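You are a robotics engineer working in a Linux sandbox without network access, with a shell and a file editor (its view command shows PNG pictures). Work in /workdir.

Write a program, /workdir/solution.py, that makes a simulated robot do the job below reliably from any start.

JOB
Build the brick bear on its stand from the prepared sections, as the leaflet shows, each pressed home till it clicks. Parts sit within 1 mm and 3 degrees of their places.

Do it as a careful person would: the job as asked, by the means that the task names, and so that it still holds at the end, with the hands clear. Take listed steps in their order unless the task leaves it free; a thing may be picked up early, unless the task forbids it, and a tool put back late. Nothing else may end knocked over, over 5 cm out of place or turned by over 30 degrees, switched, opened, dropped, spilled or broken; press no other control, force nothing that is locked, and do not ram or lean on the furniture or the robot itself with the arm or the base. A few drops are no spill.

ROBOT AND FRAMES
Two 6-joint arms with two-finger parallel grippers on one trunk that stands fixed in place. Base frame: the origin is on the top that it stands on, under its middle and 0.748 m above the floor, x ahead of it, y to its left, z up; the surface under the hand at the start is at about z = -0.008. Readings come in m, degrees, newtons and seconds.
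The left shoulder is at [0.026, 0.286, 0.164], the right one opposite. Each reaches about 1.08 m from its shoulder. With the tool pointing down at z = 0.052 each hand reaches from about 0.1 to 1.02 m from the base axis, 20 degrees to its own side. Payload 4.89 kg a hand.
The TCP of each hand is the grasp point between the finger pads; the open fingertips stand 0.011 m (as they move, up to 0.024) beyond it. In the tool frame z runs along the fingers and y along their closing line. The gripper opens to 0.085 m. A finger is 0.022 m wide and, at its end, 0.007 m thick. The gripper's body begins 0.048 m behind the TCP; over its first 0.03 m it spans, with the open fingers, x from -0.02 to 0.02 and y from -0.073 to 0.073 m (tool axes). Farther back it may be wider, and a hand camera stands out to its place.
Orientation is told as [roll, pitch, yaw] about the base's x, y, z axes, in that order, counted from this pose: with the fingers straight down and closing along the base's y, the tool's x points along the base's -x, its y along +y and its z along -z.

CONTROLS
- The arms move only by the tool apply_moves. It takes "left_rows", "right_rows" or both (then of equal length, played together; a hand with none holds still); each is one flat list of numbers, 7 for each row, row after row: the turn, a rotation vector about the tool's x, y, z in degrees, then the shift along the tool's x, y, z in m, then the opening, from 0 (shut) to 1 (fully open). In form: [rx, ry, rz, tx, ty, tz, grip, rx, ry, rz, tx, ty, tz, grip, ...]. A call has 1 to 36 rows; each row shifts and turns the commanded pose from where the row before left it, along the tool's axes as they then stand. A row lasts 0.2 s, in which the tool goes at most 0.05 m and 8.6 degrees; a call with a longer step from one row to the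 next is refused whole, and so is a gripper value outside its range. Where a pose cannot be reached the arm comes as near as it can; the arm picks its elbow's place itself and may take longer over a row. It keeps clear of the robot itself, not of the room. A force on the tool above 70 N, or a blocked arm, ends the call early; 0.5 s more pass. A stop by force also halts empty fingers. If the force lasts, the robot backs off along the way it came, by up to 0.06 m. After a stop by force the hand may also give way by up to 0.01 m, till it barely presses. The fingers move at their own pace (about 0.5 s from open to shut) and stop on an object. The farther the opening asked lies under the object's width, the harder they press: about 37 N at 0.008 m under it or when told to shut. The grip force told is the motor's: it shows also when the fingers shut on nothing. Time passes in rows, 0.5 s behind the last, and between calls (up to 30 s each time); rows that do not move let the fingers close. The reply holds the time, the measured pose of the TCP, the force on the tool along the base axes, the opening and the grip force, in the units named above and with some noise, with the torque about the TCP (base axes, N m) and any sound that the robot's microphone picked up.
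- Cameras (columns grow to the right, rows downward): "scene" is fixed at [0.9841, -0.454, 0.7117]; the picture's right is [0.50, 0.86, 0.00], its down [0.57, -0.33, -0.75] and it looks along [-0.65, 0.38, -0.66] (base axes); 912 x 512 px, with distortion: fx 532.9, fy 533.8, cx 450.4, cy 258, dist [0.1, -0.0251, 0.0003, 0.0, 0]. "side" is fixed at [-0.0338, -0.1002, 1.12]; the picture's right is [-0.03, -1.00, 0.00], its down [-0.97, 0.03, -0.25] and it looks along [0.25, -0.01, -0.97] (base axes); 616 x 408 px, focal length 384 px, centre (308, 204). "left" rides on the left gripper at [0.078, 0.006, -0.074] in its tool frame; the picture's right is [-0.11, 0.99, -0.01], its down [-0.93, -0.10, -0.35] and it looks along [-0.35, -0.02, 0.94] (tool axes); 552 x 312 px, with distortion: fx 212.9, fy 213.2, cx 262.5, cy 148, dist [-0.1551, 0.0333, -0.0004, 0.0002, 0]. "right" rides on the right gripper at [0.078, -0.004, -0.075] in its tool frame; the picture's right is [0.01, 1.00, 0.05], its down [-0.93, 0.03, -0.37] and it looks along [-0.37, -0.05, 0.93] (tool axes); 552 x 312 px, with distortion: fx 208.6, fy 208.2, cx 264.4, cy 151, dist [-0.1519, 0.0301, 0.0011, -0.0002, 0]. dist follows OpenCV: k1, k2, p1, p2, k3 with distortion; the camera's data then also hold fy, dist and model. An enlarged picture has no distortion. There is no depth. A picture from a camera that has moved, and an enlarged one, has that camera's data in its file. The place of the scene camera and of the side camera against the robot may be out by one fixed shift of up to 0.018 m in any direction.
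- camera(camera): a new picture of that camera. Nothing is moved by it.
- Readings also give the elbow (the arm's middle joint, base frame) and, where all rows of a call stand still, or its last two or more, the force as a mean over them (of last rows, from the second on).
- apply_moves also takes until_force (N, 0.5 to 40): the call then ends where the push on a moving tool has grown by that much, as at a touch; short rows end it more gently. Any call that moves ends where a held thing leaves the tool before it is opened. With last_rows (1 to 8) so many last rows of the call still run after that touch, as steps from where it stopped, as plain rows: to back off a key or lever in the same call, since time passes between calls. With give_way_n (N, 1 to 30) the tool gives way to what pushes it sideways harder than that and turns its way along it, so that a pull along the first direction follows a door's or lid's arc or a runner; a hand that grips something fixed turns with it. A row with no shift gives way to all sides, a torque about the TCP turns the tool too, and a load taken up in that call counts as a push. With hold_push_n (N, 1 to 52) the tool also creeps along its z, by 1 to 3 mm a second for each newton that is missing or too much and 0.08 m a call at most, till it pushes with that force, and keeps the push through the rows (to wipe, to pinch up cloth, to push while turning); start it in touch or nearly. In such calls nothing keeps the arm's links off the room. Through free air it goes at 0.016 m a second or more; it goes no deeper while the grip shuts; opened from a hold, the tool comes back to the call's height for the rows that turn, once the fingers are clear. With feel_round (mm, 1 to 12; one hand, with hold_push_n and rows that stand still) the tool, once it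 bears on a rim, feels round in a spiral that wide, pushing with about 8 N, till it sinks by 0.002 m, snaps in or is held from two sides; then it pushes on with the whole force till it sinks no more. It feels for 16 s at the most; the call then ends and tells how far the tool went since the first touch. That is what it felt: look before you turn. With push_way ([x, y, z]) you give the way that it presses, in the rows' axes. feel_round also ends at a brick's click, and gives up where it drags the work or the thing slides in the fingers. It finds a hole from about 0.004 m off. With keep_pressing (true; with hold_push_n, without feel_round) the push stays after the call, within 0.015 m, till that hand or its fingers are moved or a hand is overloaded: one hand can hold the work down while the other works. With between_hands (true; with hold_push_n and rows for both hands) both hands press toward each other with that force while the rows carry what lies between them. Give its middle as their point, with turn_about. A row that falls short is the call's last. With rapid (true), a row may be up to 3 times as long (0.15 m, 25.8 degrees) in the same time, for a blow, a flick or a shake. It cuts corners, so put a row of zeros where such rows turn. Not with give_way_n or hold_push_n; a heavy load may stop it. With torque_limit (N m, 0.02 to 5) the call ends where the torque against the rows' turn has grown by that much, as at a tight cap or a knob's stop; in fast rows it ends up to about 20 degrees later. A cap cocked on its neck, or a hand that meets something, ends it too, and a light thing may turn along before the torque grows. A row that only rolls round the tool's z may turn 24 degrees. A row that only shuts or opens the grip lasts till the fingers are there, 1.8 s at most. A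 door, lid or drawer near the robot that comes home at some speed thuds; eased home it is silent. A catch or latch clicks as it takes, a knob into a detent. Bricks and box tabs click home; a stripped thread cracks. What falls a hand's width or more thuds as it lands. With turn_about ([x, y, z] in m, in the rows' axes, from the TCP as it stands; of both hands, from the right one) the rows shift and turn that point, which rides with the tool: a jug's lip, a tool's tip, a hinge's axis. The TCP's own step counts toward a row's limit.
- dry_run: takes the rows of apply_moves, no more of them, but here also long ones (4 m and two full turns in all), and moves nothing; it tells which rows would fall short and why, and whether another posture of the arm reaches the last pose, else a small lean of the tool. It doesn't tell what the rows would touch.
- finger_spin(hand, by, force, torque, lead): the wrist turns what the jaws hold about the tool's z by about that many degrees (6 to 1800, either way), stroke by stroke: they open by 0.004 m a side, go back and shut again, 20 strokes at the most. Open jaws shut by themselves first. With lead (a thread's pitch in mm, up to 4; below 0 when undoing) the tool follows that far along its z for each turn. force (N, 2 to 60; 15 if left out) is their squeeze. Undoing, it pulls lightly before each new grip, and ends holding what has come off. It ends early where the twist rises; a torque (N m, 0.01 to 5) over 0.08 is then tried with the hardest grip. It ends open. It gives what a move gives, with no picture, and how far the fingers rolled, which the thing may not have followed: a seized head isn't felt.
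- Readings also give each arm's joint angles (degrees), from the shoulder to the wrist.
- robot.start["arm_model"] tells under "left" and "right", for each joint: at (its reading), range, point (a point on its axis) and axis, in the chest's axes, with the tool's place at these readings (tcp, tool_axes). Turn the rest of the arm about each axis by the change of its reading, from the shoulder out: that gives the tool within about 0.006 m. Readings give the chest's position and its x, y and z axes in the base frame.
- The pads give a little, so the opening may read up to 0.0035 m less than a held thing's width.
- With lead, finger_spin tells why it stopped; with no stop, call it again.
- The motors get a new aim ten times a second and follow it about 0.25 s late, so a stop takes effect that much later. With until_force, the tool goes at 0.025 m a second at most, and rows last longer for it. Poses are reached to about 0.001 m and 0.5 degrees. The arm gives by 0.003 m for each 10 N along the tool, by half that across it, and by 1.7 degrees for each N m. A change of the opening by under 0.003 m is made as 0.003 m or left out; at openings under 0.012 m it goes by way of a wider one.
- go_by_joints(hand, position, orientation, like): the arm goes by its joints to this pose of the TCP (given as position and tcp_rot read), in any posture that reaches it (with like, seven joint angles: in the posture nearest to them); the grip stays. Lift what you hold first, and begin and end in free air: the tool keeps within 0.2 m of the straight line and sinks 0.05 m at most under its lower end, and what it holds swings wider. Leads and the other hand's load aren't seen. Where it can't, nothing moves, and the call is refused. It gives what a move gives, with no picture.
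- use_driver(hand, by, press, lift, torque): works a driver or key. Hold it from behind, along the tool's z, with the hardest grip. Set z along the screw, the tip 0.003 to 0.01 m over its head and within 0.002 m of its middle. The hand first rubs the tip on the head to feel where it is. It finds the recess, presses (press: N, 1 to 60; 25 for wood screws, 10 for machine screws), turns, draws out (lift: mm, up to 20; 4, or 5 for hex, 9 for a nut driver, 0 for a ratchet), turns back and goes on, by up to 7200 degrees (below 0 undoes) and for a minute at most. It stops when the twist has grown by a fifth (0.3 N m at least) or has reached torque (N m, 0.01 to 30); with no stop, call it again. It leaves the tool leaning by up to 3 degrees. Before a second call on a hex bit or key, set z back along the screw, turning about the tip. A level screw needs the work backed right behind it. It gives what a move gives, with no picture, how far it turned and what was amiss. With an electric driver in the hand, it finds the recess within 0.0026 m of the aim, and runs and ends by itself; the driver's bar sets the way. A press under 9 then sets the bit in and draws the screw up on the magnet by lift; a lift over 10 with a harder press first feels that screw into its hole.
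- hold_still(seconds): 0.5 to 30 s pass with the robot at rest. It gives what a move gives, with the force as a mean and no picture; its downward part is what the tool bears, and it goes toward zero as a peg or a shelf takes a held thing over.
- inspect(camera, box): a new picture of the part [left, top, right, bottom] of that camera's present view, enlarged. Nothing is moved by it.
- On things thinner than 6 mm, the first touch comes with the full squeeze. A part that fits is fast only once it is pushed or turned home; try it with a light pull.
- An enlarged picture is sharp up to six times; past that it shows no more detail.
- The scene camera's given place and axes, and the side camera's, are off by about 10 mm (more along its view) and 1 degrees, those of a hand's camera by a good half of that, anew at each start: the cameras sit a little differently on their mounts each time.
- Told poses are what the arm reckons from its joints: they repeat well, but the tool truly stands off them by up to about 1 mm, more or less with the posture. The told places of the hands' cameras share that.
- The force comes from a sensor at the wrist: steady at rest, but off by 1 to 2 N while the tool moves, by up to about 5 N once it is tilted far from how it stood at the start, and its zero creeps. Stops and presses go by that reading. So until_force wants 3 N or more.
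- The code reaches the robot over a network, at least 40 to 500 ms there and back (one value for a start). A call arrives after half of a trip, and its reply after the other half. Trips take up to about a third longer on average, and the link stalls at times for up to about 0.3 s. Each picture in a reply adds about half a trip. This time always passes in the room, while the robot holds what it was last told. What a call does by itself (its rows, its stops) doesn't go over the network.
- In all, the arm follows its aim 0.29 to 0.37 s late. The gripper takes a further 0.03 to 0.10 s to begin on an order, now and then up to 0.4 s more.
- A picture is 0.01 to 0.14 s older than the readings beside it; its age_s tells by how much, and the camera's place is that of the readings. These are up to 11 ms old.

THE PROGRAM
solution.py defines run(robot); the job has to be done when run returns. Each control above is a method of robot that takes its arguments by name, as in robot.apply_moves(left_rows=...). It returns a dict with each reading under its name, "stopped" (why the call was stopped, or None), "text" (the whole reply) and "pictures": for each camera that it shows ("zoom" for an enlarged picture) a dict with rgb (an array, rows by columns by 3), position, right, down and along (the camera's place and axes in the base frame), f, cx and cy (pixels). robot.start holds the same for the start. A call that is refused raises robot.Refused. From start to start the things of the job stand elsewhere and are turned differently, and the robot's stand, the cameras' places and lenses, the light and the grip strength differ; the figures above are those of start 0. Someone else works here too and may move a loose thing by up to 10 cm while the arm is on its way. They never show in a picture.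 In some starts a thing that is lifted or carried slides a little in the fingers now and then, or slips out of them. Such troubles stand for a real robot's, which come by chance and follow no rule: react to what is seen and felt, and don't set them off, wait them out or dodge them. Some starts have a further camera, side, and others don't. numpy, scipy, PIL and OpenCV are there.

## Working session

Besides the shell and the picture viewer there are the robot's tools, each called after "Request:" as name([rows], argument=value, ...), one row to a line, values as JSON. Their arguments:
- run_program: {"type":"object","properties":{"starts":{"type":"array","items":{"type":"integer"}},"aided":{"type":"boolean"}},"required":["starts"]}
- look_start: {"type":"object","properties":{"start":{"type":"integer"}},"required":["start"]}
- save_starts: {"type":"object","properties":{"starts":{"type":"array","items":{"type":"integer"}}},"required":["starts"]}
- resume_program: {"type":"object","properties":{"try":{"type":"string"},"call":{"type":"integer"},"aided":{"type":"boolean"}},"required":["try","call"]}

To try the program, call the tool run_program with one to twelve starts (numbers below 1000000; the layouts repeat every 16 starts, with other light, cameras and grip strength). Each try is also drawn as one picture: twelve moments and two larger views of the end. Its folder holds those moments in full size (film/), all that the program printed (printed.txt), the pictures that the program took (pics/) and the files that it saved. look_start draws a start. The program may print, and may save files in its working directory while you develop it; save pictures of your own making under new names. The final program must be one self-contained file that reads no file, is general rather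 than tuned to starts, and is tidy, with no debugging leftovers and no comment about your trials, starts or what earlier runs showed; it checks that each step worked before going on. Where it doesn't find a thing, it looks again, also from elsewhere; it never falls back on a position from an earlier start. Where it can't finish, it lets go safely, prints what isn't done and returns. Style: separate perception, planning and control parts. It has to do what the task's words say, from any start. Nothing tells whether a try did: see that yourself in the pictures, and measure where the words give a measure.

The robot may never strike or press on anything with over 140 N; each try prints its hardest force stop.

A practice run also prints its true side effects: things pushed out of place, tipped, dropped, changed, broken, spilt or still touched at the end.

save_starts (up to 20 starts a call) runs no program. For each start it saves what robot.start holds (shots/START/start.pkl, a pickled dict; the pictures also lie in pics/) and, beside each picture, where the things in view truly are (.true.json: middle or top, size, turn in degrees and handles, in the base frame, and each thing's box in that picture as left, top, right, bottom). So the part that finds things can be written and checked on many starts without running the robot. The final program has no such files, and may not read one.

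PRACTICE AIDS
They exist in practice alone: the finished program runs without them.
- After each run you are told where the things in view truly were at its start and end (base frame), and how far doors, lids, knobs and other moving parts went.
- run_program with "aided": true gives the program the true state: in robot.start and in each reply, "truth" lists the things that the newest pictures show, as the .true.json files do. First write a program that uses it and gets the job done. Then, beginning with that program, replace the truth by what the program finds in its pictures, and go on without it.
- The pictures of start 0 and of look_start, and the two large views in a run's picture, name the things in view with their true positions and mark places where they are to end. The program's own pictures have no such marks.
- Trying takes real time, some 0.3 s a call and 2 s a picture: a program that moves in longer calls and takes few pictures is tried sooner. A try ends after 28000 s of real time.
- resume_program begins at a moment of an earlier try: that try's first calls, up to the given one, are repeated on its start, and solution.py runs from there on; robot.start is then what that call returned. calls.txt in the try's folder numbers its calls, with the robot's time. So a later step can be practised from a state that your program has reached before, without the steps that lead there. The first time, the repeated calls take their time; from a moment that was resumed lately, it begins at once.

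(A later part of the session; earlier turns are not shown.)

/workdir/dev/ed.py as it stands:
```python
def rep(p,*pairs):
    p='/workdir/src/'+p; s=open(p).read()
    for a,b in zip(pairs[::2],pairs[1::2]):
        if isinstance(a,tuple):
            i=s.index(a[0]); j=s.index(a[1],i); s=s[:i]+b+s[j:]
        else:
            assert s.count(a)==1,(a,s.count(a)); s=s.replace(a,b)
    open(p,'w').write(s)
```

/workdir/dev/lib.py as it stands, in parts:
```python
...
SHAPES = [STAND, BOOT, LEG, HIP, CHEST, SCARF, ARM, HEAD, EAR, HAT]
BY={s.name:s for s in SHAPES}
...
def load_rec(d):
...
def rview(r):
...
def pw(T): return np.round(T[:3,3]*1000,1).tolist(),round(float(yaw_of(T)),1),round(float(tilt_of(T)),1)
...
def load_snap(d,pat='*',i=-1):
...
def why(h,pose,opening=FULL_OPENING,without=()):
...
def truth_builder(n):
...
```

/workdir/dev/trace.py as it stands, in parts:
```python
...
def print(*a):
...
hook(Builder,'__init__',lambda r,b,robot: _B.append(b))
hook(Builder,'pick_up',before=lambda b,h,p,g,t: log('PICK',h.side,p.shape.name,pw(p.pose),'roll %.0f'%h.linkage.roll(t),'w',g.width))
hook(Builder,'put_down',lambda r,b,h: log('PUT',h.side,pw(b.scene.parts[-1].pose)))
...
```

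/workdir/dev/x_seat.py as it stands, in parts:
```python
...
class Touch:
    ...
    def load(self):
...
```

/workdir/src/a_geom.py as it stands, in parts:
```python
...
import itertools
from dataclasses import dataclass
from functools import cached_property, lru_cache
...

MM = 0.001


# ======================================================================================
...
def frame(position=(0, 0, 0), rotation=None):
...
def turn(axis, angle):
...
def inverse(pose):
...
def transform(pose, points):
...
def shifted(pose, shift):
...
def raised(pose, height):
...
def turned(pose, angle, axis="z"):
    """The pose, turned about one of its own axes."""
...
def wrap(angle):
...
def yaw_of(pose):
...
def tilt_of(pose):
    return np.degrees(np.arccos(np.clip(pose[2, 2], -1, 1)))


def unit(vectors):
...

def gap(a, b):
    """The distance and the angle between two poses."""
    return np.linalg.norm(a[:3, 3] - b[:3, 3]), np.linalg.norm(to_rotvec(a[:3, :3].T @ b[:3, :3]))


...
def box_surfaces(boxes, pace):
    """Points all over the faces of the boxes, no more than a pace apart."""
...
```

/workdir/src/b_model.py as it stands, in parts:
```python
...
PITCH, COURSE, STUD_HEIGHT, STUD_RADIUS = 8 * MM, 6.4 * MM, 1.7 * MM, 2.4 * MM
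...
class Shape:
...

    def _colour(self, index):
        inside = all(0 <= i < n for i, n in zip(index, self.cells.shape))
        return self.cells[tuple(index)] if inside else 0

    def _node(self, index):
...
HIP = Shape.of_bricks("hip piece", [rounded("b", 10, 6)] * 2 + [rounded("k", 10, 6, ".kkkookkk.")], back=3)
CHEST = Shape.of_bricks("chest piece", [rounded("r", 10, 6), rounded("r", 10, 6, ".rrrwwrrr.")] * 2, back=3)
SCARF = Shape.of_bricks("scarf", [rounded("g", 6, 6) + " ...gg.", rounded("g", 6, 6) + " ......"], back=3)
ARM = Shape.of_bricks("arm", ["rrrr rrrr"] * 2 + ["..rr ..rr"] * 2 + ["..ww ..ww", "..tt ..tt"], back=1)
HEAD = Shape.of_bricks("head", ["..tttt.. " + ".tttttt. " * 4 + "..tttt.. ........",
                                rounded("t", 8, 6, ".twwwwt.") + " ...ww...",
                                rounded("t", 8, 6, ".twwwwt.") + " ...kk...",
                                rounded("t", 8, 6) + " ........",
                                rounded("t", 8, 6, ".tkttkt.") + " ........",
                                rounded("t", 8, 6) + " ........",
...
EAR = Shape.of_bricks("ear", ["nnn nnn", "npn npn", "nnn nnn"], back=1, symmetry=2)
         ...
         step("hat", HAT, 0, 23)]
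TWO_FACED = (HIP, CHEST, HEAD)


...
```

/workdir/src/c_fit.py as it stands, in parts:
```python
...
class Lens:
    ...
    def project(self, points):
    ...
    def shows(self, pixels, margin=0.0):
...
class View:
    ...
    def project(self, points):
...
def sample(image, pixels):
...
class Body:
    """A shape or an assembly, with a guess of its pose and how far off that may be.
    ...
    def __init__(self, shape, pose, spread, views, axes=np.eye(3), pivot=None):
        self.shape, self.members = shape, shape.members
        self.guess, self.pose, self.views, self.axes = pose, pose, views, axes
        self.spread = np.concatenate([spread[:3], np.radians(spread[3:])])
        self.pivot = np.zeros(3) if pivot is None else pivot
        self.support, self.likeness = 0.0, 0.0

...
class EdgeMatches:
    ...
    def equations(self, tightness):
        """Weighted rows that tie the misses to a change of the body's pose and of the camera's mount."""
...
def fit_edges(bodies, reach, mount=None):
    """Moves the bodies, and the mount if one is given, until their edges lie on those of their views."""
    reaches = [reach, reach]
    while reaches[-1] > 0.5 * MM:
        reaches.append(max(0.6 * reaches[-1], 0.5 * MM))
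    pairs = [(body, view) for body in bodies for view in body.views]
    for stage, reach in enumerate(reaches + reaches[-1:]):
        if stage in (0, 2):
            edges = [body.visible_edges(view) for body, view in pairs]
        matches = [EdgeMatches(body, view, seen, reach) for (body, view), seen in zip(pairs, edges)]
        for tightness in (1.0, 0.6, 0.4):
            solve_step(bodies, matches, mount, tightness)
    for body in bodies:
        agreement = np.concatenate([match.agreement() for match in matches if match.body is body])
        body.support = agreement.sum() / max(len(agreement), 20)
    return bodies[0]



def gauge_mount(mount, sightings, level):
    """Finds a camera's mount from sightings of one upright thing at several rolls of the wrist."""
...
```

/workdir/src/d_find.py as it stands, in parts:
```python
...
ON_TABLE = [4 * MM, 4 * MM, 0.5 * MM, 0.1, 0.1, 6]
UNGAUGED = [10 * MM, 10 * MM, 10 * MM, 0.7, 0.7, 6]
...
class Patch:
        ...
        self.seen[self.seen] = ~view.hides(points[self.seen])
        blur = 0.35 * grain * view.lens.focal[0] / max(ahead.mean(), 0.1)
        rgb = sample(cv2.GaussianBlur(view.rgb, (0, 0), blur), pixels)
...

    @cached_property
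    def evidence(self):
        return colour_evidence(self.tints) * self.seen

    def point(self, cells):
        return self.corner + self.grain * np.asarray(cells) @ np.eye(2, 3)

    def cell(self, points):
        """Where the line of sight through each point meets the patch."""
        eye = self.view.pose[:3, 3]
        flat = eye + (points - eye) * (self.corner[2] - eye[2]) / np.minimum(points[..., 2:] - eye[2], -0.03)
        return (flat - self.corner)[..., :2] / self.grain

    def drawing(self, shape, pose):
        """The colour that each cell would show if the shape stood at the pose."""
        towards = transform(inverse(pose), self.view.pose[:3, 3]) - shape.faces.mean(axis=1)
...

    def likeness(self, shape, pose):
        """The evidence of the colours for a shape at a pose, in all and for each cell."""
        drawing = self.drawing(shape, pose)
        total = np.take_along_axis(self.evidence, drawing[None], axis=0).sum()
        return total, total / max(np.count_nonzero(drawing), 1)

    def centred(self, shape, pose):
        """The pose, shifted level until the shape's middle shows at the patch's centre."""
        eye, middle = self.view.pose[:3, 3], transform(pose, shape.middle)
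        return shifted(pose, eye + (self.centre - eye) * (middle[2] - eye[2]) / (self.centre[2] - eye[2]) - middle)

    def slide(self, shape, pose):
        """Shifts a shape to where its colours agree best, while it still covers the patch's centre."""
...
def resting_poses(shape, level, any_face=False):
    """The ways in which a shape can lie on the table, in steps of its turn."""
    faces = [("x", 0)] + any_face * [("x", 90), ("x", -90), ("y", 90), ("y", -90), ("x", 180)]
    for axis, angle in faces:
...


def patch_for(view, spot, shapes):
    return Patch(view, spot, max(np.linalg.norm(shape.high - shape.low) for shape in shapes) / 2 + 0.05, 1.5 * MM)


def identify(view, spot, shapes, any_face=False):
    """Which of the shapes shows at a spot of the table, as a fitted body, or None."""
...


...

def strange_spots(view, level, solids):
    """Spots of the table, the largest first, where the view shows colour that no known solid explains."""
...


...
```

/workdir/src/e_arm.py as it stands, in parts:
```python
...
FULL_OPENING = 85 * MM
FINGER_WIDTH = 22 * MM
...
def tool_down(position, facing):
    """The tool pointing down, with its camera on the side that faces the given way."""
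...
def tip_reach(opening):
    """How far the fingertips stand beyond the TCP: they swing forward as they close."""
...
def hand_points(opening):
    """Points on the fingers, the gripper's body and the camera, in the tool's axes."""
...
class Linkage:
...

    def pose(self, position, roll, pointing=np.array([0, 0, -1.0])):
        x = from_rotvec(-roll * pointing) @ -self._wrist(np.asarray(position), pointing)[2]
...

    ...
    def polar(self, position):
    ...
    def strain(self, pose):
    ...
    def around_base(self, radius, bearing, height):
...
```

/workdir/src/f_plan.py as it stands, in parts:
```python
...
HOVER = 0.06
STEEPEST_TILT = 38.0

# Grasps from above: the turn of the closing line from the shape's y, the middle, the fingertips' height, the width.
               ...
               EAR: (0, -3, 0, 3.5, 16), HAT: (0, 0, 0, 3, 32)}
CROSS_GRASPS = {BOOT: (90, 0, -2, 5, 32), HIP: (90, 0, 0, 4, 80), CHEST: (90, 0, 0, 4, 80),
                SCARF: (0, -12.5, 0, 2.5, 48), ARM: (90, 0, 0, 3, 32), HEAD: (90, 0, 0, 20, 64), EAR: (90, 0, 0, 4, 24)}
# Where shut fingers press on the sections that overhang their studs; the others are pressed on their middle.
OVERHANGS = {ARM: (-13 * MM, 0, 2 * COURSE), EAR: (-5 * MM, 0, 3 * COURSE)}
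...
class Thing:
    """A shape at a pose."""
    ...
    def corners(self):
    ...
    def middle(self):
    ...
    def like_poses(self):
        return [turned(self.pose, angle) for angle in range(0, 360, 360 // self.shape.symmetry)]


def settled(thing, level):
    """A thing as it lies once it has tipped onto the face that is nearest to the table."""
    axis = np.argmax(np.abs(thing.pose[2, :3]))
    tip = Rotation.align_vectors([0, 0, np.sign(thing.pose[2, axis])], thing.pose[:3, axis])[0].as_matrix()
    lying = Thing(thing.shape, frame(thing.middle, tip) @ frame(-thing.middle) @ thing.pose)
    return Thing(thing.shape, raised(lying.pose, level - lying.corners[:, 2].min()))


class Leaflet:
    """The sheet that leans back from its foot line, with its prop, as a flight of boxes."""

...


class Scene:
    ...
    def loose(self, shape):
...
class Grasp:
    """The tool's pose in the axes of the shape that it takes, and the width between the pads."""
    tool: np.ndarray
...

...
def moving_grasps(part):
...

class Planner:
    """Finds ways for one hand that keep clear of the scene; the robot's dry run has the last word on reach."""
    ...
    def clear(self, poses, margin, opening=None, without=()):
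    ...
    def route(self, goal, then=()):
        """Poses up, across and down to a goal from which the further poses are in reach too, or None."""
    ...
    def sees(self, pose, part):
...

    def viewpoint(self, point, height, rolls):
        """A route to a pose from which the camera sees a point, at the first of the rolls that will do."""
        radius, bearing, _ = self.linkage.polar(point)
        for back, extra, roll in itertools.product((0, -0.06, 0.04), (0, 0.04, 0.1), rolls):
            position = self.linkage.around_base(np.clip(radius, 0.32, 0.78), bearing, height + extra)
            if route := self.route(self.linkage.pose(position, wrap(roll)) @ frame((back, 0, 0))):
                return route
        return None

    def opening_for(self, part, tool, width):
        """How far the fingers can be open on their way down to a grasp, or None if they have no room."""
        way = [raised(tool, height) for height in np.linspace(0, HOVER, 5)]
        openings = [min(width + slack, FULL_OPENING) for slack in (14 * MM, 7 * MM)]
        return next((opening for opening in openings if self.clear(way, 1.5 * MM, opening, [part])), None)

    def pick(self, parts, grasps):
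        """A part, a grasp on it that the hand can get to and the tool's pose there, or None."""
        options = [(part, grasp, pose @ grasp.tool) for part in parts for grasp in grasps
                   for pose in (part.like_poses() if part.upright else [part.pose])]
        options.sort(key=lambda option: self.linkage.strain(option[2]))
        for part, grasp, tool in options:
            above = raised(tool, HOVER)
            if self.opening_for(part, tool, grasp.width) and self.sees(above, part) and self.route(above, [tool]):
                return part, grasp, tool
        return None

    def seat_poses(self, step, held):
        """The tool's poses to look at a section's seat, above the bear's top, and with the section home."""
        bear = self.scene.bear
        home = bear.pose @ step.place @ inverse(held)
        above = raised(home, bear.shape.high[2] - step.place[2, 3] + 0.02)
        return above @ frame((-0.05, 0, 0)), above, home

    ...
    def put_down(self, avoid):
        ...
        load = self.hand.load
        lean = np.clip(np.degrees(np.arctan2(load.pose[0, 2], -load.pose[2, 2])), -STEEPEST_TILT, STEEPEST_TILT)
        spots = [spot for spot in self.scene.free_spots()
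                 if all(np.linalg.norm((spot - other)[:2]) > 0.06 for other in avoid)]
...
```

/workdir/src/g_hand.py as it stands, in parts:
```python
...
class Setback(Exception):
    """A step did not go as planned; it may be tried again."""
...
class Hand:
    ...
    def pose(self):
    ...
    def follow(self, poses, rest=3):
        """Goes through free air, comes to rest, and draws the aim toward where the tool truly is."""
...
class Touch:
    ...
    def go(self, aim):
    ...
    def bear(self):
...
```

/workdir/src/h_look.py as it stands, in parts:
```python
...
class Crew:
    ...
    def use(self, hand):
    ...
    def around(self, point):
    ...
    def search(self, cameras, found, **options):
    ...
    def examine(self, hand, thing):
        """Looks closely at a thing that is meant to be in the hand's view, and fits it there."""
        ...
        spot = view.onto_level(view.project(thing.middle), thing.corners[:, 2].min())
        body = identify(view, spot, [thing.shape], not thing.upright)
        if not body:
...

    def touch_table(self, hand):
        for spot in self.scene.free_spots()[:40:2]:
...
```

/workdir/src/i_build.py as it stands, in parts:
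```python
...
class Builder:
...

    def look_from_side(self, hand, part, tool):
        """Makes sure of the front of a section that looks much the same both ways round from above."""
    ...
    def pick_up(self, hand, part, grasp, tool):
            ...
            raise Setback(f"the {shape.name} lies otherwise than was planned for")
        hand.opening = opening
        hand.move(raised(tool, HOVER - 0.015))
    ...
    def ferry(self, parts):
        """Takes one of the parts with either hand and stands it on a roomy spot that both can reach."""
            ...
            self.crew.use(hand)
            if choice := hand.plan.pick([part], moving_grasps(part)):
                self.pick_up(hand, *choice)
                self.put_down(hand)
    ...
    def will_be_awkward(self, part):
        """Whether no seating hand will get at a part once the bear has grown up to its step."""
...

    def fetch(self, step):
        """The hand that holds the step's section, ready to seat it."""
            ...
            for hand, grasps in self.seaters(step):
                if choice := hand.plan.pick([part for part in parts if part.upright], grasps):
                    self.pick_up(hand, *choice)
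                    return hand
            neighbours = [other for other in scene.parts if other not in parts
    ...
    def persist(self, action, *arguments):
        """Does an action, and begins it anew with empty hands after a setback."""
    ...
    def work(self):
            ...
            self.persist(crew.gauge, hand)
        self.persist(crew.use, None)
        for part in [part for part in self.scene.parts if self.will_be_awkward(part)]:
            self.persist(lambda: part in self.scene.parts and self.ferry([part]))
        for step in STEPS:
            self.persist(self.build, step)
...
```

View /tmp/r.png

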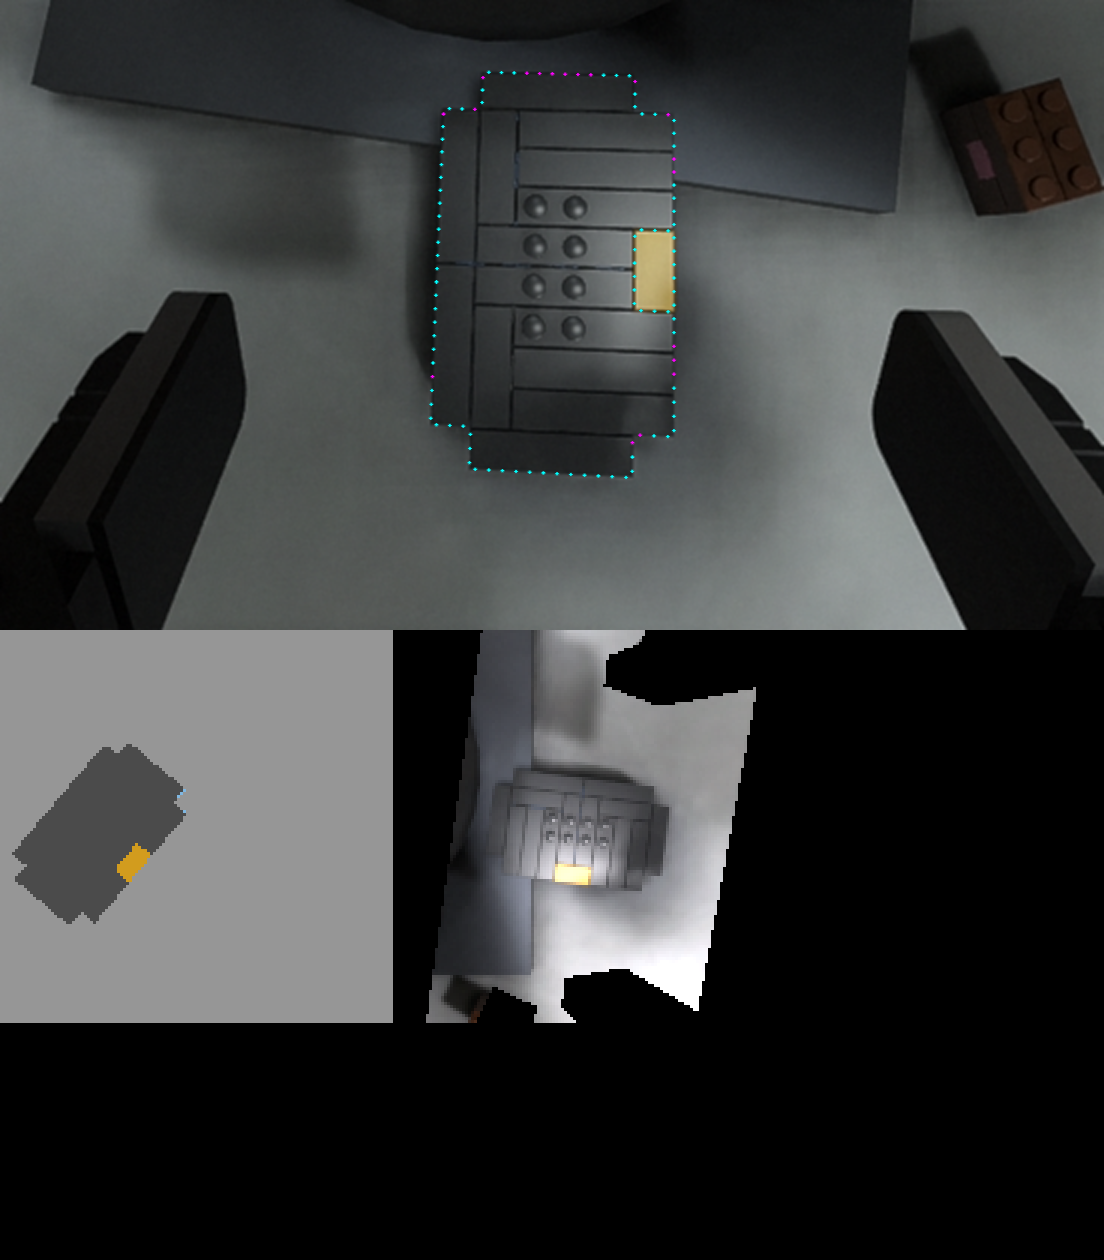

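```bash
cd /workdir && grep -v "^[0-9]* \(hover\|push\|find\|press\)" runs/028_start3/log.txt | cut -c1-135 | uniq -c | tail -42 | head -24; cat > /tmp/h.py <<'E'
exec(open('/workdir/dev/lib.py').read())
b=load_snap('028_start3')
sc=b.scene
for p in sc.parts: print(p.shape.name,pw(p.pose))
ear=[p for p in sc.loose(EAR) if p.pose[1,3]<-0.3][0]
for h in b.crew.hands:
    print(h.side,pw(h.aim))
    for g in moving_grasps(ear):
        t=ear.pose@g.tool
        print(round(g.width*1000),'%.0f'%(180-tilt_of(t)),h.plan.opening_for(ear,t,g.width),why(h,t,g.width+0.007,[ear]))
E
python3 /tmp/h.py
```

```text
      1 496 bear [ 0.05 0.88 -0.45 0.01 -0. 0.07] 0.75
      1 501 inhand 45 [ 0.03 0.04 -0.06 0.01 0. 0.01]
      1 521 ! left None click [-0.26 1.21 9.81]
      1 523 INSERTED True
      1 524 TAMP
      1 553 TAMPED True 1
      1 553 ## The first leg is home.
      1 553 STEP second leg
      1 553 PICK left leg ([391.8, -203.3, -8.8], 23.9, 0.0) roll -15 w 0.032
      1 558 id 46 [393.0, -208.0, -9.0] 1 False ('leg', ([386.1, -203.8, -8.9], 24.1, 0.0), '0.88 3.24')
      1 571 inhand 47 [ 0.04 0.25 -1.14 -0.02 -0.69 -0. ]
      1 571 bear [ 0.29 -1.03 -0.37 0.01 0. 0.06] 0.75
      1 576 inhand 48 [ 0.08 0.03 0.05 0. -0.01 0. ]
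      1 618 INSERTED True
      1 620 TAMP
      1 639 ! left None click [-0.16 2.17 9.45]
      1 649 TAMPED True 1
      1 649 ## The second leg is home.
      1 649 STEP hip piece
      1 649 park left
      1 665 PICK right hip piece ([180.7, -394.8, -9.4], 7.2, 0.0) roll 23 w 0.048
      1 672 id 49 [179.0, -402.0, -9.0] 1 False ('hip piece', ([181.0, -392.9, -9.6], -172.8, 0.0), '0.55 2.61')
      1 677 id 50 [181.0, -394.0, -9.0] 1 False None
      1 677 ## Setback: the hip piece lies otherwise than was planned for.
head ([470.4, 164.8, -9.4], 109.8, 0.0)
scarf ([432.7, 288.3, -9.4], 6.9, 0.0)
arm ([371.1, 9.2, -9.4], 7.4, 0.0)
arm ([437.3, -17.1, -9.4], 92.0, 0.0)
ear ([333.4, -114.0, -9.4], 111.6, 0.0)
hat ([212.0, 33.1, -9.4], 26.6, 0.0)
chest piece ([360.2, 99.4, -9.4], -179.7, 0.0)
hip piece ([181.0, -392.9, -9.7], -173.0, 0.0)
ear ([207.4, -345.3, -9.5], 21.8, 0.0)
left ([-154.4, 630.5, 548.7], 36.5, 179.8)
16 0 None [('hip piece', 'hand', [-11.0, 19.0, 14.0], 0)]
16 18 None [('hip piece', 'hand', [-11.0, 19.0, 14.0], 0)]
16 18 None [('hip piece', 'hand', [-11.0, 19.0, 24.0], 0)]
16 35 None [('hip piece', 'hand', [-11.0, 19.0, 14.0], 0)]
16 35 None [('hip piece', 'hand', [-11.0, 19.0, 24.0], 0)]
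16 0 None [('hip piece', 'hand', [4.0, -19.0, 14.0], 0)]
16 18 None [('hip piece', 'hand', [11.0, -19.0, 24.0], 0)]
16 18 None [('hip piece', 'hand', [4.0, -19.0, 14.0], 0)]
16 35 None [('hip piece', 'hand', [11.0, -19.0, 24.0], 0)]
16 35 None [('hip piece', 'hand', [4.0, -19.0, 14.0], 0)]
24 0 None [('hip piece', 'hand', [-11.0, -30.0, 9.0], 2)]
24 18 None [('hip piece', 'hand', [-11.0, -30.0, 9.0], 0)]
24 18 None [('hip piece', 'hand', [-11.0, -23.0, 23.0], 4)]
24 35 None reach/roll 1
24 35 None [('hip piece', 'hand', [-11.0, -23.0, 23.0], 6)]
24 0 None reach/roll -179
24 18 None reach/roll -179
24 18 None reach/roll -179
24 35 None reach/roll -179
24 35 None reach/roll -179
right ([-150.4, -632.6, 550.3], 41.4, 179.9)
16 0 None reach/roll -130
16 18 None reach/roll -101
16 18 None [('hip piece', 'hand', [-11.0, 19.0, 24.0], 0)]
16 35 None reach/roll -153
16 35 None [('hip piece', 'hand', [-11.0, 19.0, 24.0], 0)]
16 0 None reach/roll 50
16 18 None [('hip piece', 'hand', [11.0, -19.0, 24.0], 0)]
16 18 None reach/roll 79
16 35 None [('hip piece', 'hand', [11.0, -19.0, 24.0], 0)]
16 35 None reach/roll 27
24 0 None reach/roll -41
24 18 None reach/roll -18
24 18 None reach/roll -75
24 35 None reach/roll -9
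24 35 None reach/roll -103
24 0 None reach/roll 139
24 18 None reach/roll 105
24 18 None reach/roll 162
24 35 None reach/roll 77
24 35 None reach/roll 171
```

```bash
cd /workdir && cat > /tmp/e.py <<'E'
exec(open('/workdir/dev/ed.py').read())
rep('b_model.py','TWO_FACED = (HIP, CHEST, HEAD)\n','# Turns after which a section looks much the same, though it would then sit the wrong way round.\nMISTAKABLE = {HIP: (180,), CHEST: (180,), HEAD: (180,), SCARF: (90, 180, 270)}\n')
rep('d_find.py',
('    def likeness(self','    def centred'),'''    def likeness(self, shape, pose):
        """The evidence of the colours for a shape at a pose, in all and for each cell; none if little of it shows."""
        drawing = self.drawing(shape, pose)
        cells = np.count_nonzero(drawing)
        if np.count_nonzero(drawing[self.seen]) <= 0.45 * cells:
            return 0.0, 0.0
        total = np.take_along_axis(self.evidence, drawing[None], axis=0).sum()
        return total, total / cells

''',
('def identify(','def strange_spots'),'''def fit_on_table(patch, shape, pose):
    """Fits a shape by its edges, and turns it the way round that agrees best with its colours."""
    spread = ON_TABLE if patch.view.mount.gauged else UNGAUGED
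    body = fit_edges([Body(shape, pose, spread, [patch.view])], 4 * MM)
    angle = max((0, *MISTAKABLE.get(shape, ())), key=lambda angle: patch.likeness(shape, turned(body.pose, angle))[0])
    if angle and tilt_of(pose) < 20:
        body = fit_edges([Body(shape, turned(body.pose, angle), spread, [patch.view])], MM)
    body.evidence, body.likeness = patch.likeness(shape, body.pose)
    return body


def likeliest(bodies):
    return max(bodies, key=lambda body: body.evidence * body.support ** 2, default=None)


def identify(view, spot, shapes, any_face=False):
    """Which of the shapes shows at a spot of the table, as a fitted body, or None."""
    patch, bodies = patch_for(view, spot, shapes), []
    for shape in shapes:
        guesses = sorted((patch.slide(shape, patch.centred(shape, pose))
                          for pose in resting_poses(shape, spot[2], any_face)), key=lambda guess: -guess[0])
        tried = []
        for score, pose in guesses:
            if len(tried) == 3 + 5 * any_face or score <= 0.75 * guesses[0][0]:
                break
            if all(gap(other, pose)[1] > 14 for other in tried):
                tried.append(patch.slide(shape, pose)[1])
        bodies += [fit_on_table(patch, shape, pose) for pose in tried if patch.likeness(shape, pose)[1] > 0.2]
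    return likeliest(body for body in bodies
                     if body.support > 0.5 and body.likeness > 0.3 and body.support + 0.1 * body.likeness > 0.72)


def confirm(view, spot, shape, pose):
    """A shape that stands close to a known pose, fitted by its edges where its colours don't stand out, or None."""
    patch = patch_for(view, spot, [shape])
    bodies = [fit_on_table(patch, shape, shifted(pose, (x * MM, y * MM, 0)))
              for x, y in ((0, 0), (5, 0), (-5, 0), (0, 5), (0, -5))]
    body = max(bodies, key=lambda body: body.support)
    return body if body.support > (0.5 if body.likeness > 0.5 else 0.65) else None


def eye_darkness(view, pose):
    """How bright the places of a head's eyes show against the face between and beside them."""
    spots = np.array([(x * PITCH, -3 * PITCH, 4.5 * COURSE) for x in np.arange(-2.5, 3)])
    bright = sample(view.rgb, view.project(transform(pose, spots))).sum(axis=1)
    return np.mean([bright[eye] / min(bright[eye - 1], bright[eye + 1]) for eye in (1, 4)])


def head_by_its_eyes(view, pose):
    """The head's true pose, from a view of one of its broad sides and its pose but for a half turn."""
    facing = pose if transform(inverse(pose), view.pose[:3, 3])[1] < 0 else turned(pose, 180)
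    return facing if eye_darkness(view, facing) < 0.7 else turned(facing, 180)


''')
rep('c_fit.py','self.support, self.likeness = 0.0, 0.0','self.support, self.evidence, self.likeness = 0.0, 0.0, 0.0','    return bodies[0]\n\n\n\n','    return bodies[0]\n\n\n')
rep('h_look.py',('        body = identify(view, spot, [thing.shape], not','    def touch_table'),'''        return identify(view, spot, [thing.shape], not thing.upright) or confirm(view, spot, thing.shape, thing.pose)

''')
E
python3 /tmp/e.py
cat > dev/t_face.py <<'E'
exec(open('/workdir/dev/lib.py').read())
for d in sys.argv[1:]:
    n=int(d.split('start')[1]); tb=truth_builder(n%16); out={}
    for i,r in enumerate(load_rec(d)):
        if r['kind']=='id' and r['result'] and BY.get(r['result'][0]) in (HEAD,SCARF):
            s=BY[r['result'][0]]; v=rview(r); b=identify(v,r['spot'],[s]); 
            if not b: print(d,i,'lost'); continue
            pose=b.pose
            t=[p for p in tb.scene.parts if p.shape is s and np.linalg.norm((p.pose-pose)[:2,3])<0.015]
            p=patch_for(v,r['spot'],[s]); m=p.likeness(s,pose)[0]-max(p.likeness(s,turned(pose,a))[0] for a in MISTAKABLE[s])
            ok='?' if not t else '' if gap(t[0].pose,pose)[1]<30 else 'X'
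            y=transform(inverse(pose),v.pose[:3,3])[1]
            e='(%.2f)'%eye_darkness(v,pose if y<0 else turned(pose,180)) if s is HEAD and abs(y)>0.06 else ''
            out.setdefault(s.name,[]).append('%d:%.0f%s%s'%(i,m,ok,e))
    print(d,' | '.join(k[:4]+' '+' '.join(v) for k,v in out.items() if k!='boot'))
E
python3 dev/t_face.py $(cd runs; ls -d 028_*)
```

```text
028_start0 head 1:211(0.83) 15:234 65:920(1.01) 66:55 67:946(1.02) 68:31 | scar 3:195 25:259 26:316 56:258?
028_start11 scar 1:241 49:223 | head 2:73X 58:1012(1.00) 59:1
028_start13 scar 1:317 53:99 57:311? 62:139? 65:222? | head 12:344(0.23) 24:913(1.03) 25:1X 26:894(1.03) 27:15 74:28?(0.18) 75:81? 76:905?(1.03) 77:77? 78:10?(0.18) 79:40? 80:911?(1.04) 81:100? 82:30?(0.19) 83:51? 84:952?(1.02) 85:61? 86:13?(0.19) 87:16? 88:759?(1.00) 89:63?
028_start3 head 1:251(0.50) | scar 2:292
028_start4 head 1:74 65:480(0.26) 66:104 | scar 4:27 29:323 30:298 56:193?
028_start6 head 1:120(1.03) 56:501(0.33) 57:13 58:529(0.32) 59:2 | scar 2:292 47:245
028_start7 head 1:99 53:241(0.16) 54:5 55:220(0.15) 56:5X | scar 2:240 44:257
028_start9 head 1:139(0.66) 61:179? 64:850?(1.01) 65:16? | scar 8:298 50:189
```

```bash
cd /workdir && cat > /tmp/e.py <<'E'
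exec(open('/workdir/dev/ed.py').read())
rep('b_model.py','''    def _colour(self, index):''','''    @cached_property
    def skin(self):
        return box_surfaces(self.boxes, 2 * MM)

    @cached_property
    def footings(self):
        """The directions, in its own axes, that can point down while it lies at rest."""
        cells = np.argwhere(self.cells)
        levers = self.corners - np.mean([self._node(index) for index in (*cells, *cells + 1)], axis=0)
        normals = unit(np.unique(np.round(ConvexHull(self.corners).equations[:, :3], 4), axis=0))
        nudges = 0.1 * np.array(list(itertools.product((-1, 0, 1), repeat=3)))
        return np.array([normal for normal in normals
                         if (unit(normal + nudges) @ levers.T).max(axis=1).min() > (levers @ normal).max() - 1e-6])

    def _colour(self, index):''')
rep('a_geom.py','''def gap(a, b):''','''def angle_between(a, b):
    return np.degrees(np.arccos(np.clip(np.dot(a, b), -1, 1)))


def tipping(direction):
    """The least rotation that makes a direction point down."""
    return Rotation.align_vectors(DOWN, direction)[0].as_matrix()


def gap(a, b):''','MM = 0.001\n','MM = 0.001\nDOWN = np.array([0, 0, -1.0])\n',
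'    return np.degrees(np.arccos(np.clip(pose[2, 2], -1, 1)))','    return angle_between(pose[:3, 2], -DOWN)')
rep('e_arm.py','pointing=np.array([0, 0, -1.0])','pointing=DOWN')
rep('d_find.py',('    faces = [("x", 0)]','def patch_for'),'''    for footing in shape.footings if any_face else [DOWN]:
        height = level + (shape.corners @ footing).max()
        for yaw in range(0, 360 // (shape.symmetry if abs(footing[2]) > 0.999 else 1), 10):
            yield frame((0, 0, height), turn("z", yaw) @ tipping(footing))


''')
rep('f_plan.py',
'STEEPEST_TILT = 38.0\n','LEANS = (0, 18, -18, 35, -35, 55)  # about the closing line; the camera allows less on its side\n',
('CROSS_GRASPS =','# Where shut'),'',
('def settled(','class Leaflet'),'''def settled(thing, level):
    """A thing as it lies once it has tipped onto its nearest footing."""
    footings = thing.shape.footings @ thing.pose[:3, :3].T
    tip = frame(thing.middle, tipping(footings[np.argmin(footings[:, 2])])) @ frame(-thing.middle)
    lying = Thing(thing.shape, tip @ thing.pose)
    return Thing(thing.shape, raised(lying.pose, level - lying.corners[:, 2].min()))


''',
('''    """The tool's pose in the axes of the shape that it takes''','class Planner'),'''    """The tool's pose in the axes of the shape that it takes, the width between the pads, and how poor the hold is."""
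    tool: np.ndarray
    width: float
    cost: float = 0.0


def grasps_from_above(angle, x, y, tips, width):
    return [Grasp(raised(tool_down(np.array([x, y, tips]) * MM, angle + flip), tip_reach(width * MM)), width * MM)
            for flip in (0, 180)]


def pinch(shape, tips):
    """The grasp with the fingertips at a pose in a shape's axes, or None if the pads would not bear on it squarely."""
    points = transform(inverse(tips), shape.skin)
    points = points[(np.abs(points[:, 0]) < FINGER_WIDTH / 2) & (-36 * MM < points[:, 2]) & (points[:, 2] < 0)]
    if not len(points):
        return None
    low, high = points[:, 1].min(), points[:, 1].max()
    one, other = (points[np.abs(points[:, 1] - side) < 0.5 * MM][:, ::2] for side in (low, high))
    shared = np.minimum(one.max(axis=0), other.max(axis=0)) - np.maximum(one.min(axis=0), other.min(axis=0))
    if shared.min() < 3 * MM or shared.max() < 8 * MM or high - low > FULL_OPENING - 4 * MM:
        return None
    return Grasp(tips @ frame((0, (low + high) / 2, -tip_reach(high - low))), high - low)


def setting_lean(shape, held):
    """The tool's lean that sets a held shape down flat and as near to upright as can be, and what is left wanting."""
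    def want(lean):
        down = (turn("y", lean) @ held[:3, :3])[2]
        return (angle_between(shape.footings, DOWN) + 6 * angle_between(shape.footings, down)).min()

    lean = min(range(min(LEANS), max(LEANS) + 1), key=want)
    return lean, want(lean)


def moving_grasps(part):
    """All grasps by which a part can be moved; those from which it can be tipped toward upright cost least."""
    low, high = part.corners[:, 2].min(), part.corners[:, 2].max()
    axes = [*part.pose[:3, :3].T] + [unit(np.cross(part.pose[:3, 2], DOWN))] * (abs(part.pose[2, :2]).min() > 0.3)
    grasps = []
    for closing, lean in itertools.product([side * axis for axis in axes for side in (1, -1)], LEANS):
        if abs(closing[2]) > 0.6:
            continue
        across = unit(np.cross(closing, DOWN))
        rotation = np.column_stack([across, closing, np.cross(across, closing)]) @ turn("y", lean)
        want = setting_lean(part.shape, frame(rotation=rotation.T) @ part.pose)[1]
        lift = FINGER_WIDTH / 2 * abs(rotation[2, 0])
        for aside, height in itertools.product((0, 10, -10, 20, -20), (max(low + 3 * MM, high - 0.03), high - 0.012)):
            position = np.append((part.middle + aside * MM * across)[:2], max(height, low + 3 * MM) + lift)
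            if grasp := pinch(part.shape, inverse(part.pose) @ frame(position, rotation)):
                grasp.cost = 0.03 * want + abs(closing[2]) + 0.015 * abs(aside) + 15 * (height - high)
                grasps.append(grasp)
    return grasps


''',
('    def viewpoint(','    def seat_poses'),'''    def viewpoint(self, point, height, rolls):
        """A route to a pose from which the camera sees a point, at the first of the rolls that will do."""
        hand, (radius, bearing, _) = self.hand, self.linkage.polar(point)
        for back, extra, roll in itertools.product((0, -0.06, 0.04), (0, 0.04, 0.1), rolls):
            position = self.linkage.around_base(np.clip(radius, 0.32, 0.78), bearing, height + extra)
            pose = self.linkage.pose(position, wrap(roll)) @ frame((back, 0, 0))
            pixel = hand.lens.project(transform(inverse(pose @ hand.bracket), point))
            if hand.lens.shows(pixel, 0.15 * hand.lens.size) and (route := self.route(pose)):
                return route
        return None

    def opening_for(self, tool, width):
        """How far the fingers can be open on their way down to a grasp, or None if they have no room."""
        way = [raised(tool, height) for height in (0, 0.007, 0.015, 0.03, 0.045, HOVER)]
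        openings = [min(width + slack, FULL_OPENING) for slack in (14 * MM, 7 * MM, 4 * MM)]
        return next((opening for opening in openings if self.clear(way, 1.2 * MM, opening)), None)

    def pick(self, parts, grasps):
        """A part and the tool's pose for the best of the grasps on it that the hand can get to, or None."""
        options = [(part, grasp, pose @ grasp.tool) for part in parts for grasp in grasps for pose in part.like_poses()]
        options.sort(key=lambda option: option[1].cost + self.linkage.strain(option[2]))
        barred = []
        for part, grasp, tool in options:
            above = raised(tool, HOVER)
            if (not any(other is part and gap(pose, tool)[1] < 1 for other, pose in barred)
                    and self.opening_for(tool, grasp.width) and self.sees(above, part)):
                if self.route(above, [tool]):
                    return part, tool
                barred.append((part, tool))
        return None

''',
'''        lean = np.clip(np.degrees(np.arctan2(load.pose[0, 2], -load.pose[2, 2])), -STEEPEST_TILT, STEEPEST_TILT)
''','''        lean = setting_lean(load.shape, load.pose)[0]
''',
'''        return [turned(self.pose, angle) for angle in range(0, 360, 360 // self.shape.symmetry)]''',
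'''        pace = 360 // self.shape.symmetry if tilt_of(self.pose) < 2 else 360
        return [turned(self.pose, angle) for angle in range(0, 360, pace)]''')
E
python3 /tmp/e.py; cat > /tmp/h.py <<'E'
exec(open('/workdir/dev/lib.py').read())
for s in SHAPES[1:]: print(s.name,len(s.skin),np.round(angle_between(s.footings,DOWN)).astype(int).tolist())
for l in (-35,55): print(l,transform(turned(tool_down((0,0,0),0),l,'y')@frame((0,0,-tip_reach(.016))),hand_points(0.016))[:,2].min())
b=load_snap('028_start3')
sc=b.scene
ear=[p for p in sc.loose(EAR) if p.pose[1,3]<-0.3][0]
for part in (ear,sc.loose(HIP)[0],sc.loose(HEAD)[0],sc.loose(SCARF)[0],sc.loose(ARM)[0]):
  for h in b.crew.hands:
    t=time.time(); G=moving_grasps(part); t1=time.time(); c=h.plan.pick([part],G)
    print(part.shape.name,h.side,len(G),c and (pw(c[1]),pw(inverse(part.pose)@c[1])[0]),'%.1f %.1f'%(t1-t,time.time()-t1))
E
python3 /tmp/h.py
```

```text
boot 3256 [90, 0, 180, 90, 90]
leg 1656 [90, 90, 90, 90, 0, 180, 90, 90, 90, 90]
hip piece 5368 [90, 90, 0, 180, 90, 90]
chest piece 6064 [90, 90, 0, 180, 90, 90]
scarf 3708 [90, 90, 90, 90, 0, 180, 90, 90, 90]
arm 1304 [122, 90, 0, 180, 90, 90]
head 13080 [90, 90, 61, 113, 141, 0, 180, 90, 61, 90, 90]
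ear 676 [90, 90, 0, 180, 90, 90]
hat 2396 [90, 141, 131, 131, 90, 141, 0, 180, 141, 90, 131, 131, 141, 90]
-35 -0.006309340799861507
55 -0.009010672487178907Traceback (most recent call last):
  File "/tmp/h.py", line 9, in <module>
    t=time.time(); G=moving_grasps(part); t1=time.time(); c=h.plan.pick([part],G)
                     ~~~~~~~~~~~~~^^^^^^
  File "/workdir/src/f_plan.py", line 179, in moving_grasps
    axes = [*part.pose[:3, :3].T] + [unit(np.cross(part.pose[:3, 2], DOWN))] * (abs(part.pose[2, :2]).min() > 0.3)
                                    ~~~~~~~~~~~~~~~~~~~~~~~~~~~~~~~~~~~~~~~~~^~~~~~~~~~~~~~~~~~~~~~~~~~~~~~~~~~~~~
TypeError: can't multiply sequence by non-int of type 'numpy.bool'
```

```bash
cd /workdir && cat > /tmp/e.py <<'E'
exec(open('/workdir/dev/ed.py').read())
rep('f_plan.py','''    axes = [*part.pose[:3, :3].T] + [unit(np.cross(part.pose[:3, 2], DOWN))] * (abs(part.pose[2, :2]).min() > 0.3)
    grasps = []
''','''    axes, grasps = list(part.pose[:3, :3].T), []
    if abs(part.pose[2, :2]).min() > 0.3:
        axes.append(unit(np.cross(part.pose[:3, 2], DOWN)))
''')
rep('i_build.py',('    def look_from_side','        hand.opening = opening'),'''    def look_at_face(self, hand, head):
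        """Tells the front of the upright head from its back, by a look at whichever of them can be seen."""
        for askew, back, side in itertools.product((0, 25, -25), (0.04, 0.0), (90, -90)):
            pose = tool_down(head.middle + (0, 0, 0.11), yaw_of(head.pose) + side + askew) @ frame((back, 0, 0))
            if hand.plan.sees(pose, head) and (route := hand.plan.route(pose)):
                hand.follow(route)
                body = self.locate(hand, head)
                head.pose = head_by_its_eyes(body.views[0], body.pose)
                return True
        return False

    def locate(self, hand, part):
        """Measures a part that should be in the hand's view, and looks round for it if it is gone."""
        crew, shape = self.crew, part.shape
        if body := crew.examine(hand, part):
            return body
        self.scene.parts.remove(part)
        count = len(self.scene.loose(shape))
        crew.search(crew.around(part.middle), lambda: len(self.scene.loose(shape)) > count, fallen=shape)
        raise Setback(f"the {shape.name} is not where it was")

    def pick_up(self, hand, grasps, part, planned):
        """Takes a part by the one of the grasps that comes nearest to the planned pose of the tool."""
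        crew, shape = self.crew, part.shape
        crew.go(hand, raised(planned, HOVER))
        pose = self.locate(hand, part).pose
        part.pose = turned(pose, 180) if shape is HEAD and part.upright and gap(pose, part.pose)[1] > 90 else pose
        grasp, tool = min(((grasp, pose @ grasp.tool) for grasp in grasps for pose in part.like_poses()),
                          key=lambda option: np.dot(gap(option[1], planned), (1, MM)))
        distance, angle = gap(tool, planned)
        opening = hand.plan.opening_for(tool, grasp.width)
        if distance > 0.015 or angle > 12 or not opening:
            raise Setback(f"the {shape.name} lies otherwise than was planned for")
''',
'''            if choice := hand.plan.pick([part], moving_grasps(part)):
                self.pick_up(hand, *choice)''','''            grasps = moving_grasps(part)
            if choice := hand.plan.pick([part], grasps):
                self.pick_up(hand, grasps, *choice)''',
'''                if choice := hand.plan.pick([part for part in parts if part.upright], grasps):
                    self.pick_up(hand, *choice)
''','''                ready = [part for part in parts
                         if part.upright and (part.shape is not HEAD or self.look_at_face(hand, part))]
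                if choice := hand.plan.pick(ready, grasps):
                    self.pick_up(hand, grasps, *choice)
''')
E
python3 /tmp/e.py; python3 /tmp/h.py | tail -10
```

```text
ear left 166 (([223.5, -338.8, 19.7], -158.2, 162.0), [17.4, -0.0, 29.2]) 0.1 0.7
ear right 166 (([223.5, -338.8, 19.7], -158.2, 162.0), [17.4, -0.0, 29.2]) 0.1 0.3
hip piece left 226 None 0.1 2.4
hip piece right 226 (([193.0, -391.4, 16.8], -173.0, 145.0), [-12.1, 0.0, 26.5]) 0.1 0.2
head left 191 (([474.1, 166.2, 23.1], -160.2, 180.0), [0.0, -4.0, 32.5]) 0.1 0.1
head right 191 (([474.1, 166.2, 23.1], -160.2, 180.0), [0.0, -4.0, 32.5]) 0.1 0.4
scarf left 140 (([433.1, 284.3, 13.1], -173.1, 180.0), [-0.0, -4.0, 22.5]) 0.1 0.1
scarf right 140 (([433.1, 284.3, 14.6], -83.1, 180.0), [-0.0, -4.0, 24.0]) 0.1 0.5
arm left 134 (([371.1, 9.2, 22.0], 97.4, 180.0), [0.0, 0.0, 31.5]) 0.1 0.1
arm right 134 (([371.1, 9.2, 22.9], -172.6, 180.0), [0.0, 0.0, 32.3]) 0.1 0.1
```

```bash
cd /workdir && cat > /tmp/e.py <<'E'
exec(open('/workdir/dev/ed.py').read())
rep('f_plan.py','high - 0.03), high - 0.012','high - 0.024), high - 0.012')
rep('i_build.py','''                head.pose = head_by_its_eyes(body.views[0], body.pose)
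                return True
''','''                facing = head_by_its_eyes(body.views[0], body.pose)
                head.pose = body.pose if facing is None else facing
                if facing is not None:
                    return True
''',
'''        self.persist(crew.use, None)
        for part in [part for part in self.scene.parts if self.will_be_awkward(part)]:
            self.persist(lambda: part in self.scene.parts and self.ferry([part]))
''','''        self.persist(self.bring_awkward_parts, set())
''',
'''    def fetch(self, step):''','''    def bring_awkward_parts(self, judged):
        """Moves the parts that would later be hard to get at, while the bear is not yet in the way."""
        self.crew.use(None)
        awkward = [part for part in self.scene.parts if part not in judged and self.will_be_awkward(part)]
        judged.update(part for part in self.scene.parts if part not in awkward)
        for part in awkward:
            self.ferry([part])

    def fetch(self, step):''')
rep('d_find.py','''    """The head's true pose, from a view of one of its broad sides and its pose but for a half turn."""
    facing = pose if transform(inverse(pose), view.pose[:3, 3])[1] < 0 else turned(pose, 180)
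''','''    """The head's pose or its half turn, as its eyes tell; None if the view shows neither its front nor its back."""
    behind = transform(inverse(pose), view.pose[:3, 3])[1]
    if abs(behind) < 0.06:
        return None
    facing = turned(pose, 180) if behind > 0 else pose
''')
E
python3 /tmp/e.py; sed -i "s/before=lambda b,h,p,g,t: log('PICK',h.side,p.shape.name,pw(p.pose),'roll %.0f'%h.linkage.roll(t),'w',g.width)/before=lambda b,h,g,p,t: log('PICK',h.side,p.shape.name,pw(p.pose),'roll %.0f lean %.0f'%(h.linkage.roll(t),180-tilt_of(t)),len(g))/" dev/trace.py
cat > dev/t_prep.py <<'E'
exec(open('/workdir/dev/lib.py').read())
for n in map(int,sys.argv[1:]):
    b=truth_builder(n); o=[]; t=time.time()
    for p in b.scene.parts:
        if b.will_be_awkward(p):
            c=[h.plan.pick([p],moving_grasps(p)) for h in b.crew.hands]
            o.append(p.shape.name[:4]+str([x and round(180-tilt_of(x[1])) for x in c]))
    print(n,len(b.scene.parts),np.round(b.scene.bear.middle[:2],2),*o,'%.0fs'%(time.time()-t))
E
(python3 dev/t_prep.py 0 1 2 3 4 5 6 7 > /tmp/a.txt & python3 dev/t_prep.py 8 9 10 11 12 13 14 15 > /tmp/b.txt; wait); cat /tmp/a.txt /tmp/b.txt
```

```text
0 13 [ 0.25 -0.11] leg[18, 18] leg[0, 18] scar[18, 18] 26s
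1 13 [ 0.32 -0.06] boot[18, 18] ear[0, 18] 34s
2 13 [0.25 0.16] boot[18, 0] leg[0, 18] 35s
3 13 [ 0.19 -0.12] hip [None, 35] ches[18, 18] ear[0, 35] 21s
4 13 [ 0.4 -0.3] leg[0, 0] scar[None, 18] ear[18, 18] 26s
5 13 [0.36 0.08] 12s
6 13 [ 0.34 -0.01] leg[18, 18] ear[0, 0] 25s
7 13 [0.32 0.  ] arm[18, None] 11s
8 13 [ 0.18 -0.14] arm[0, 0] ear[18, 0] hat[18, 0] 38s
9 13 [0.16 0.12] hip [0, 18] hat[18, 18] 30s
10 13 [0.35 0.22] boot[18, 55] 13s
11 13 [0.12 0.24] arm[18, None] ear[0, 0] 31s
12 13 [0.29 0.01] leg[18, 18] 12s
13 13 [ 0.39 -0.26] leg[0, 18] arm[35, 18] head[0, 18] 17s
14 13 [0.22 0.12] head[18, 18] 7s
15 13 [ 0.32 -0.24] scar[None, 18] arm[18, 0] 39s
```

```bash
cd /workdir && cat > /tmp/e.py <<'E'
exec(open('/workdir/dev/ed.py').read())
rep('i_build.py','''        self.persist(self.bring_awkward_parts, set())
''','''        with suppress(Setback):
            self.persist(self.bring_awkward_parts, set())
''')
rep('a_geom.py','from dataclasses','from contextlib import suppress\nfrom dataclasses')
E
python3 /tmp/e.py; cat src/*.py dev/trace.py > solution.py; python3 -c "import solution"
```

```text
(no output)
```

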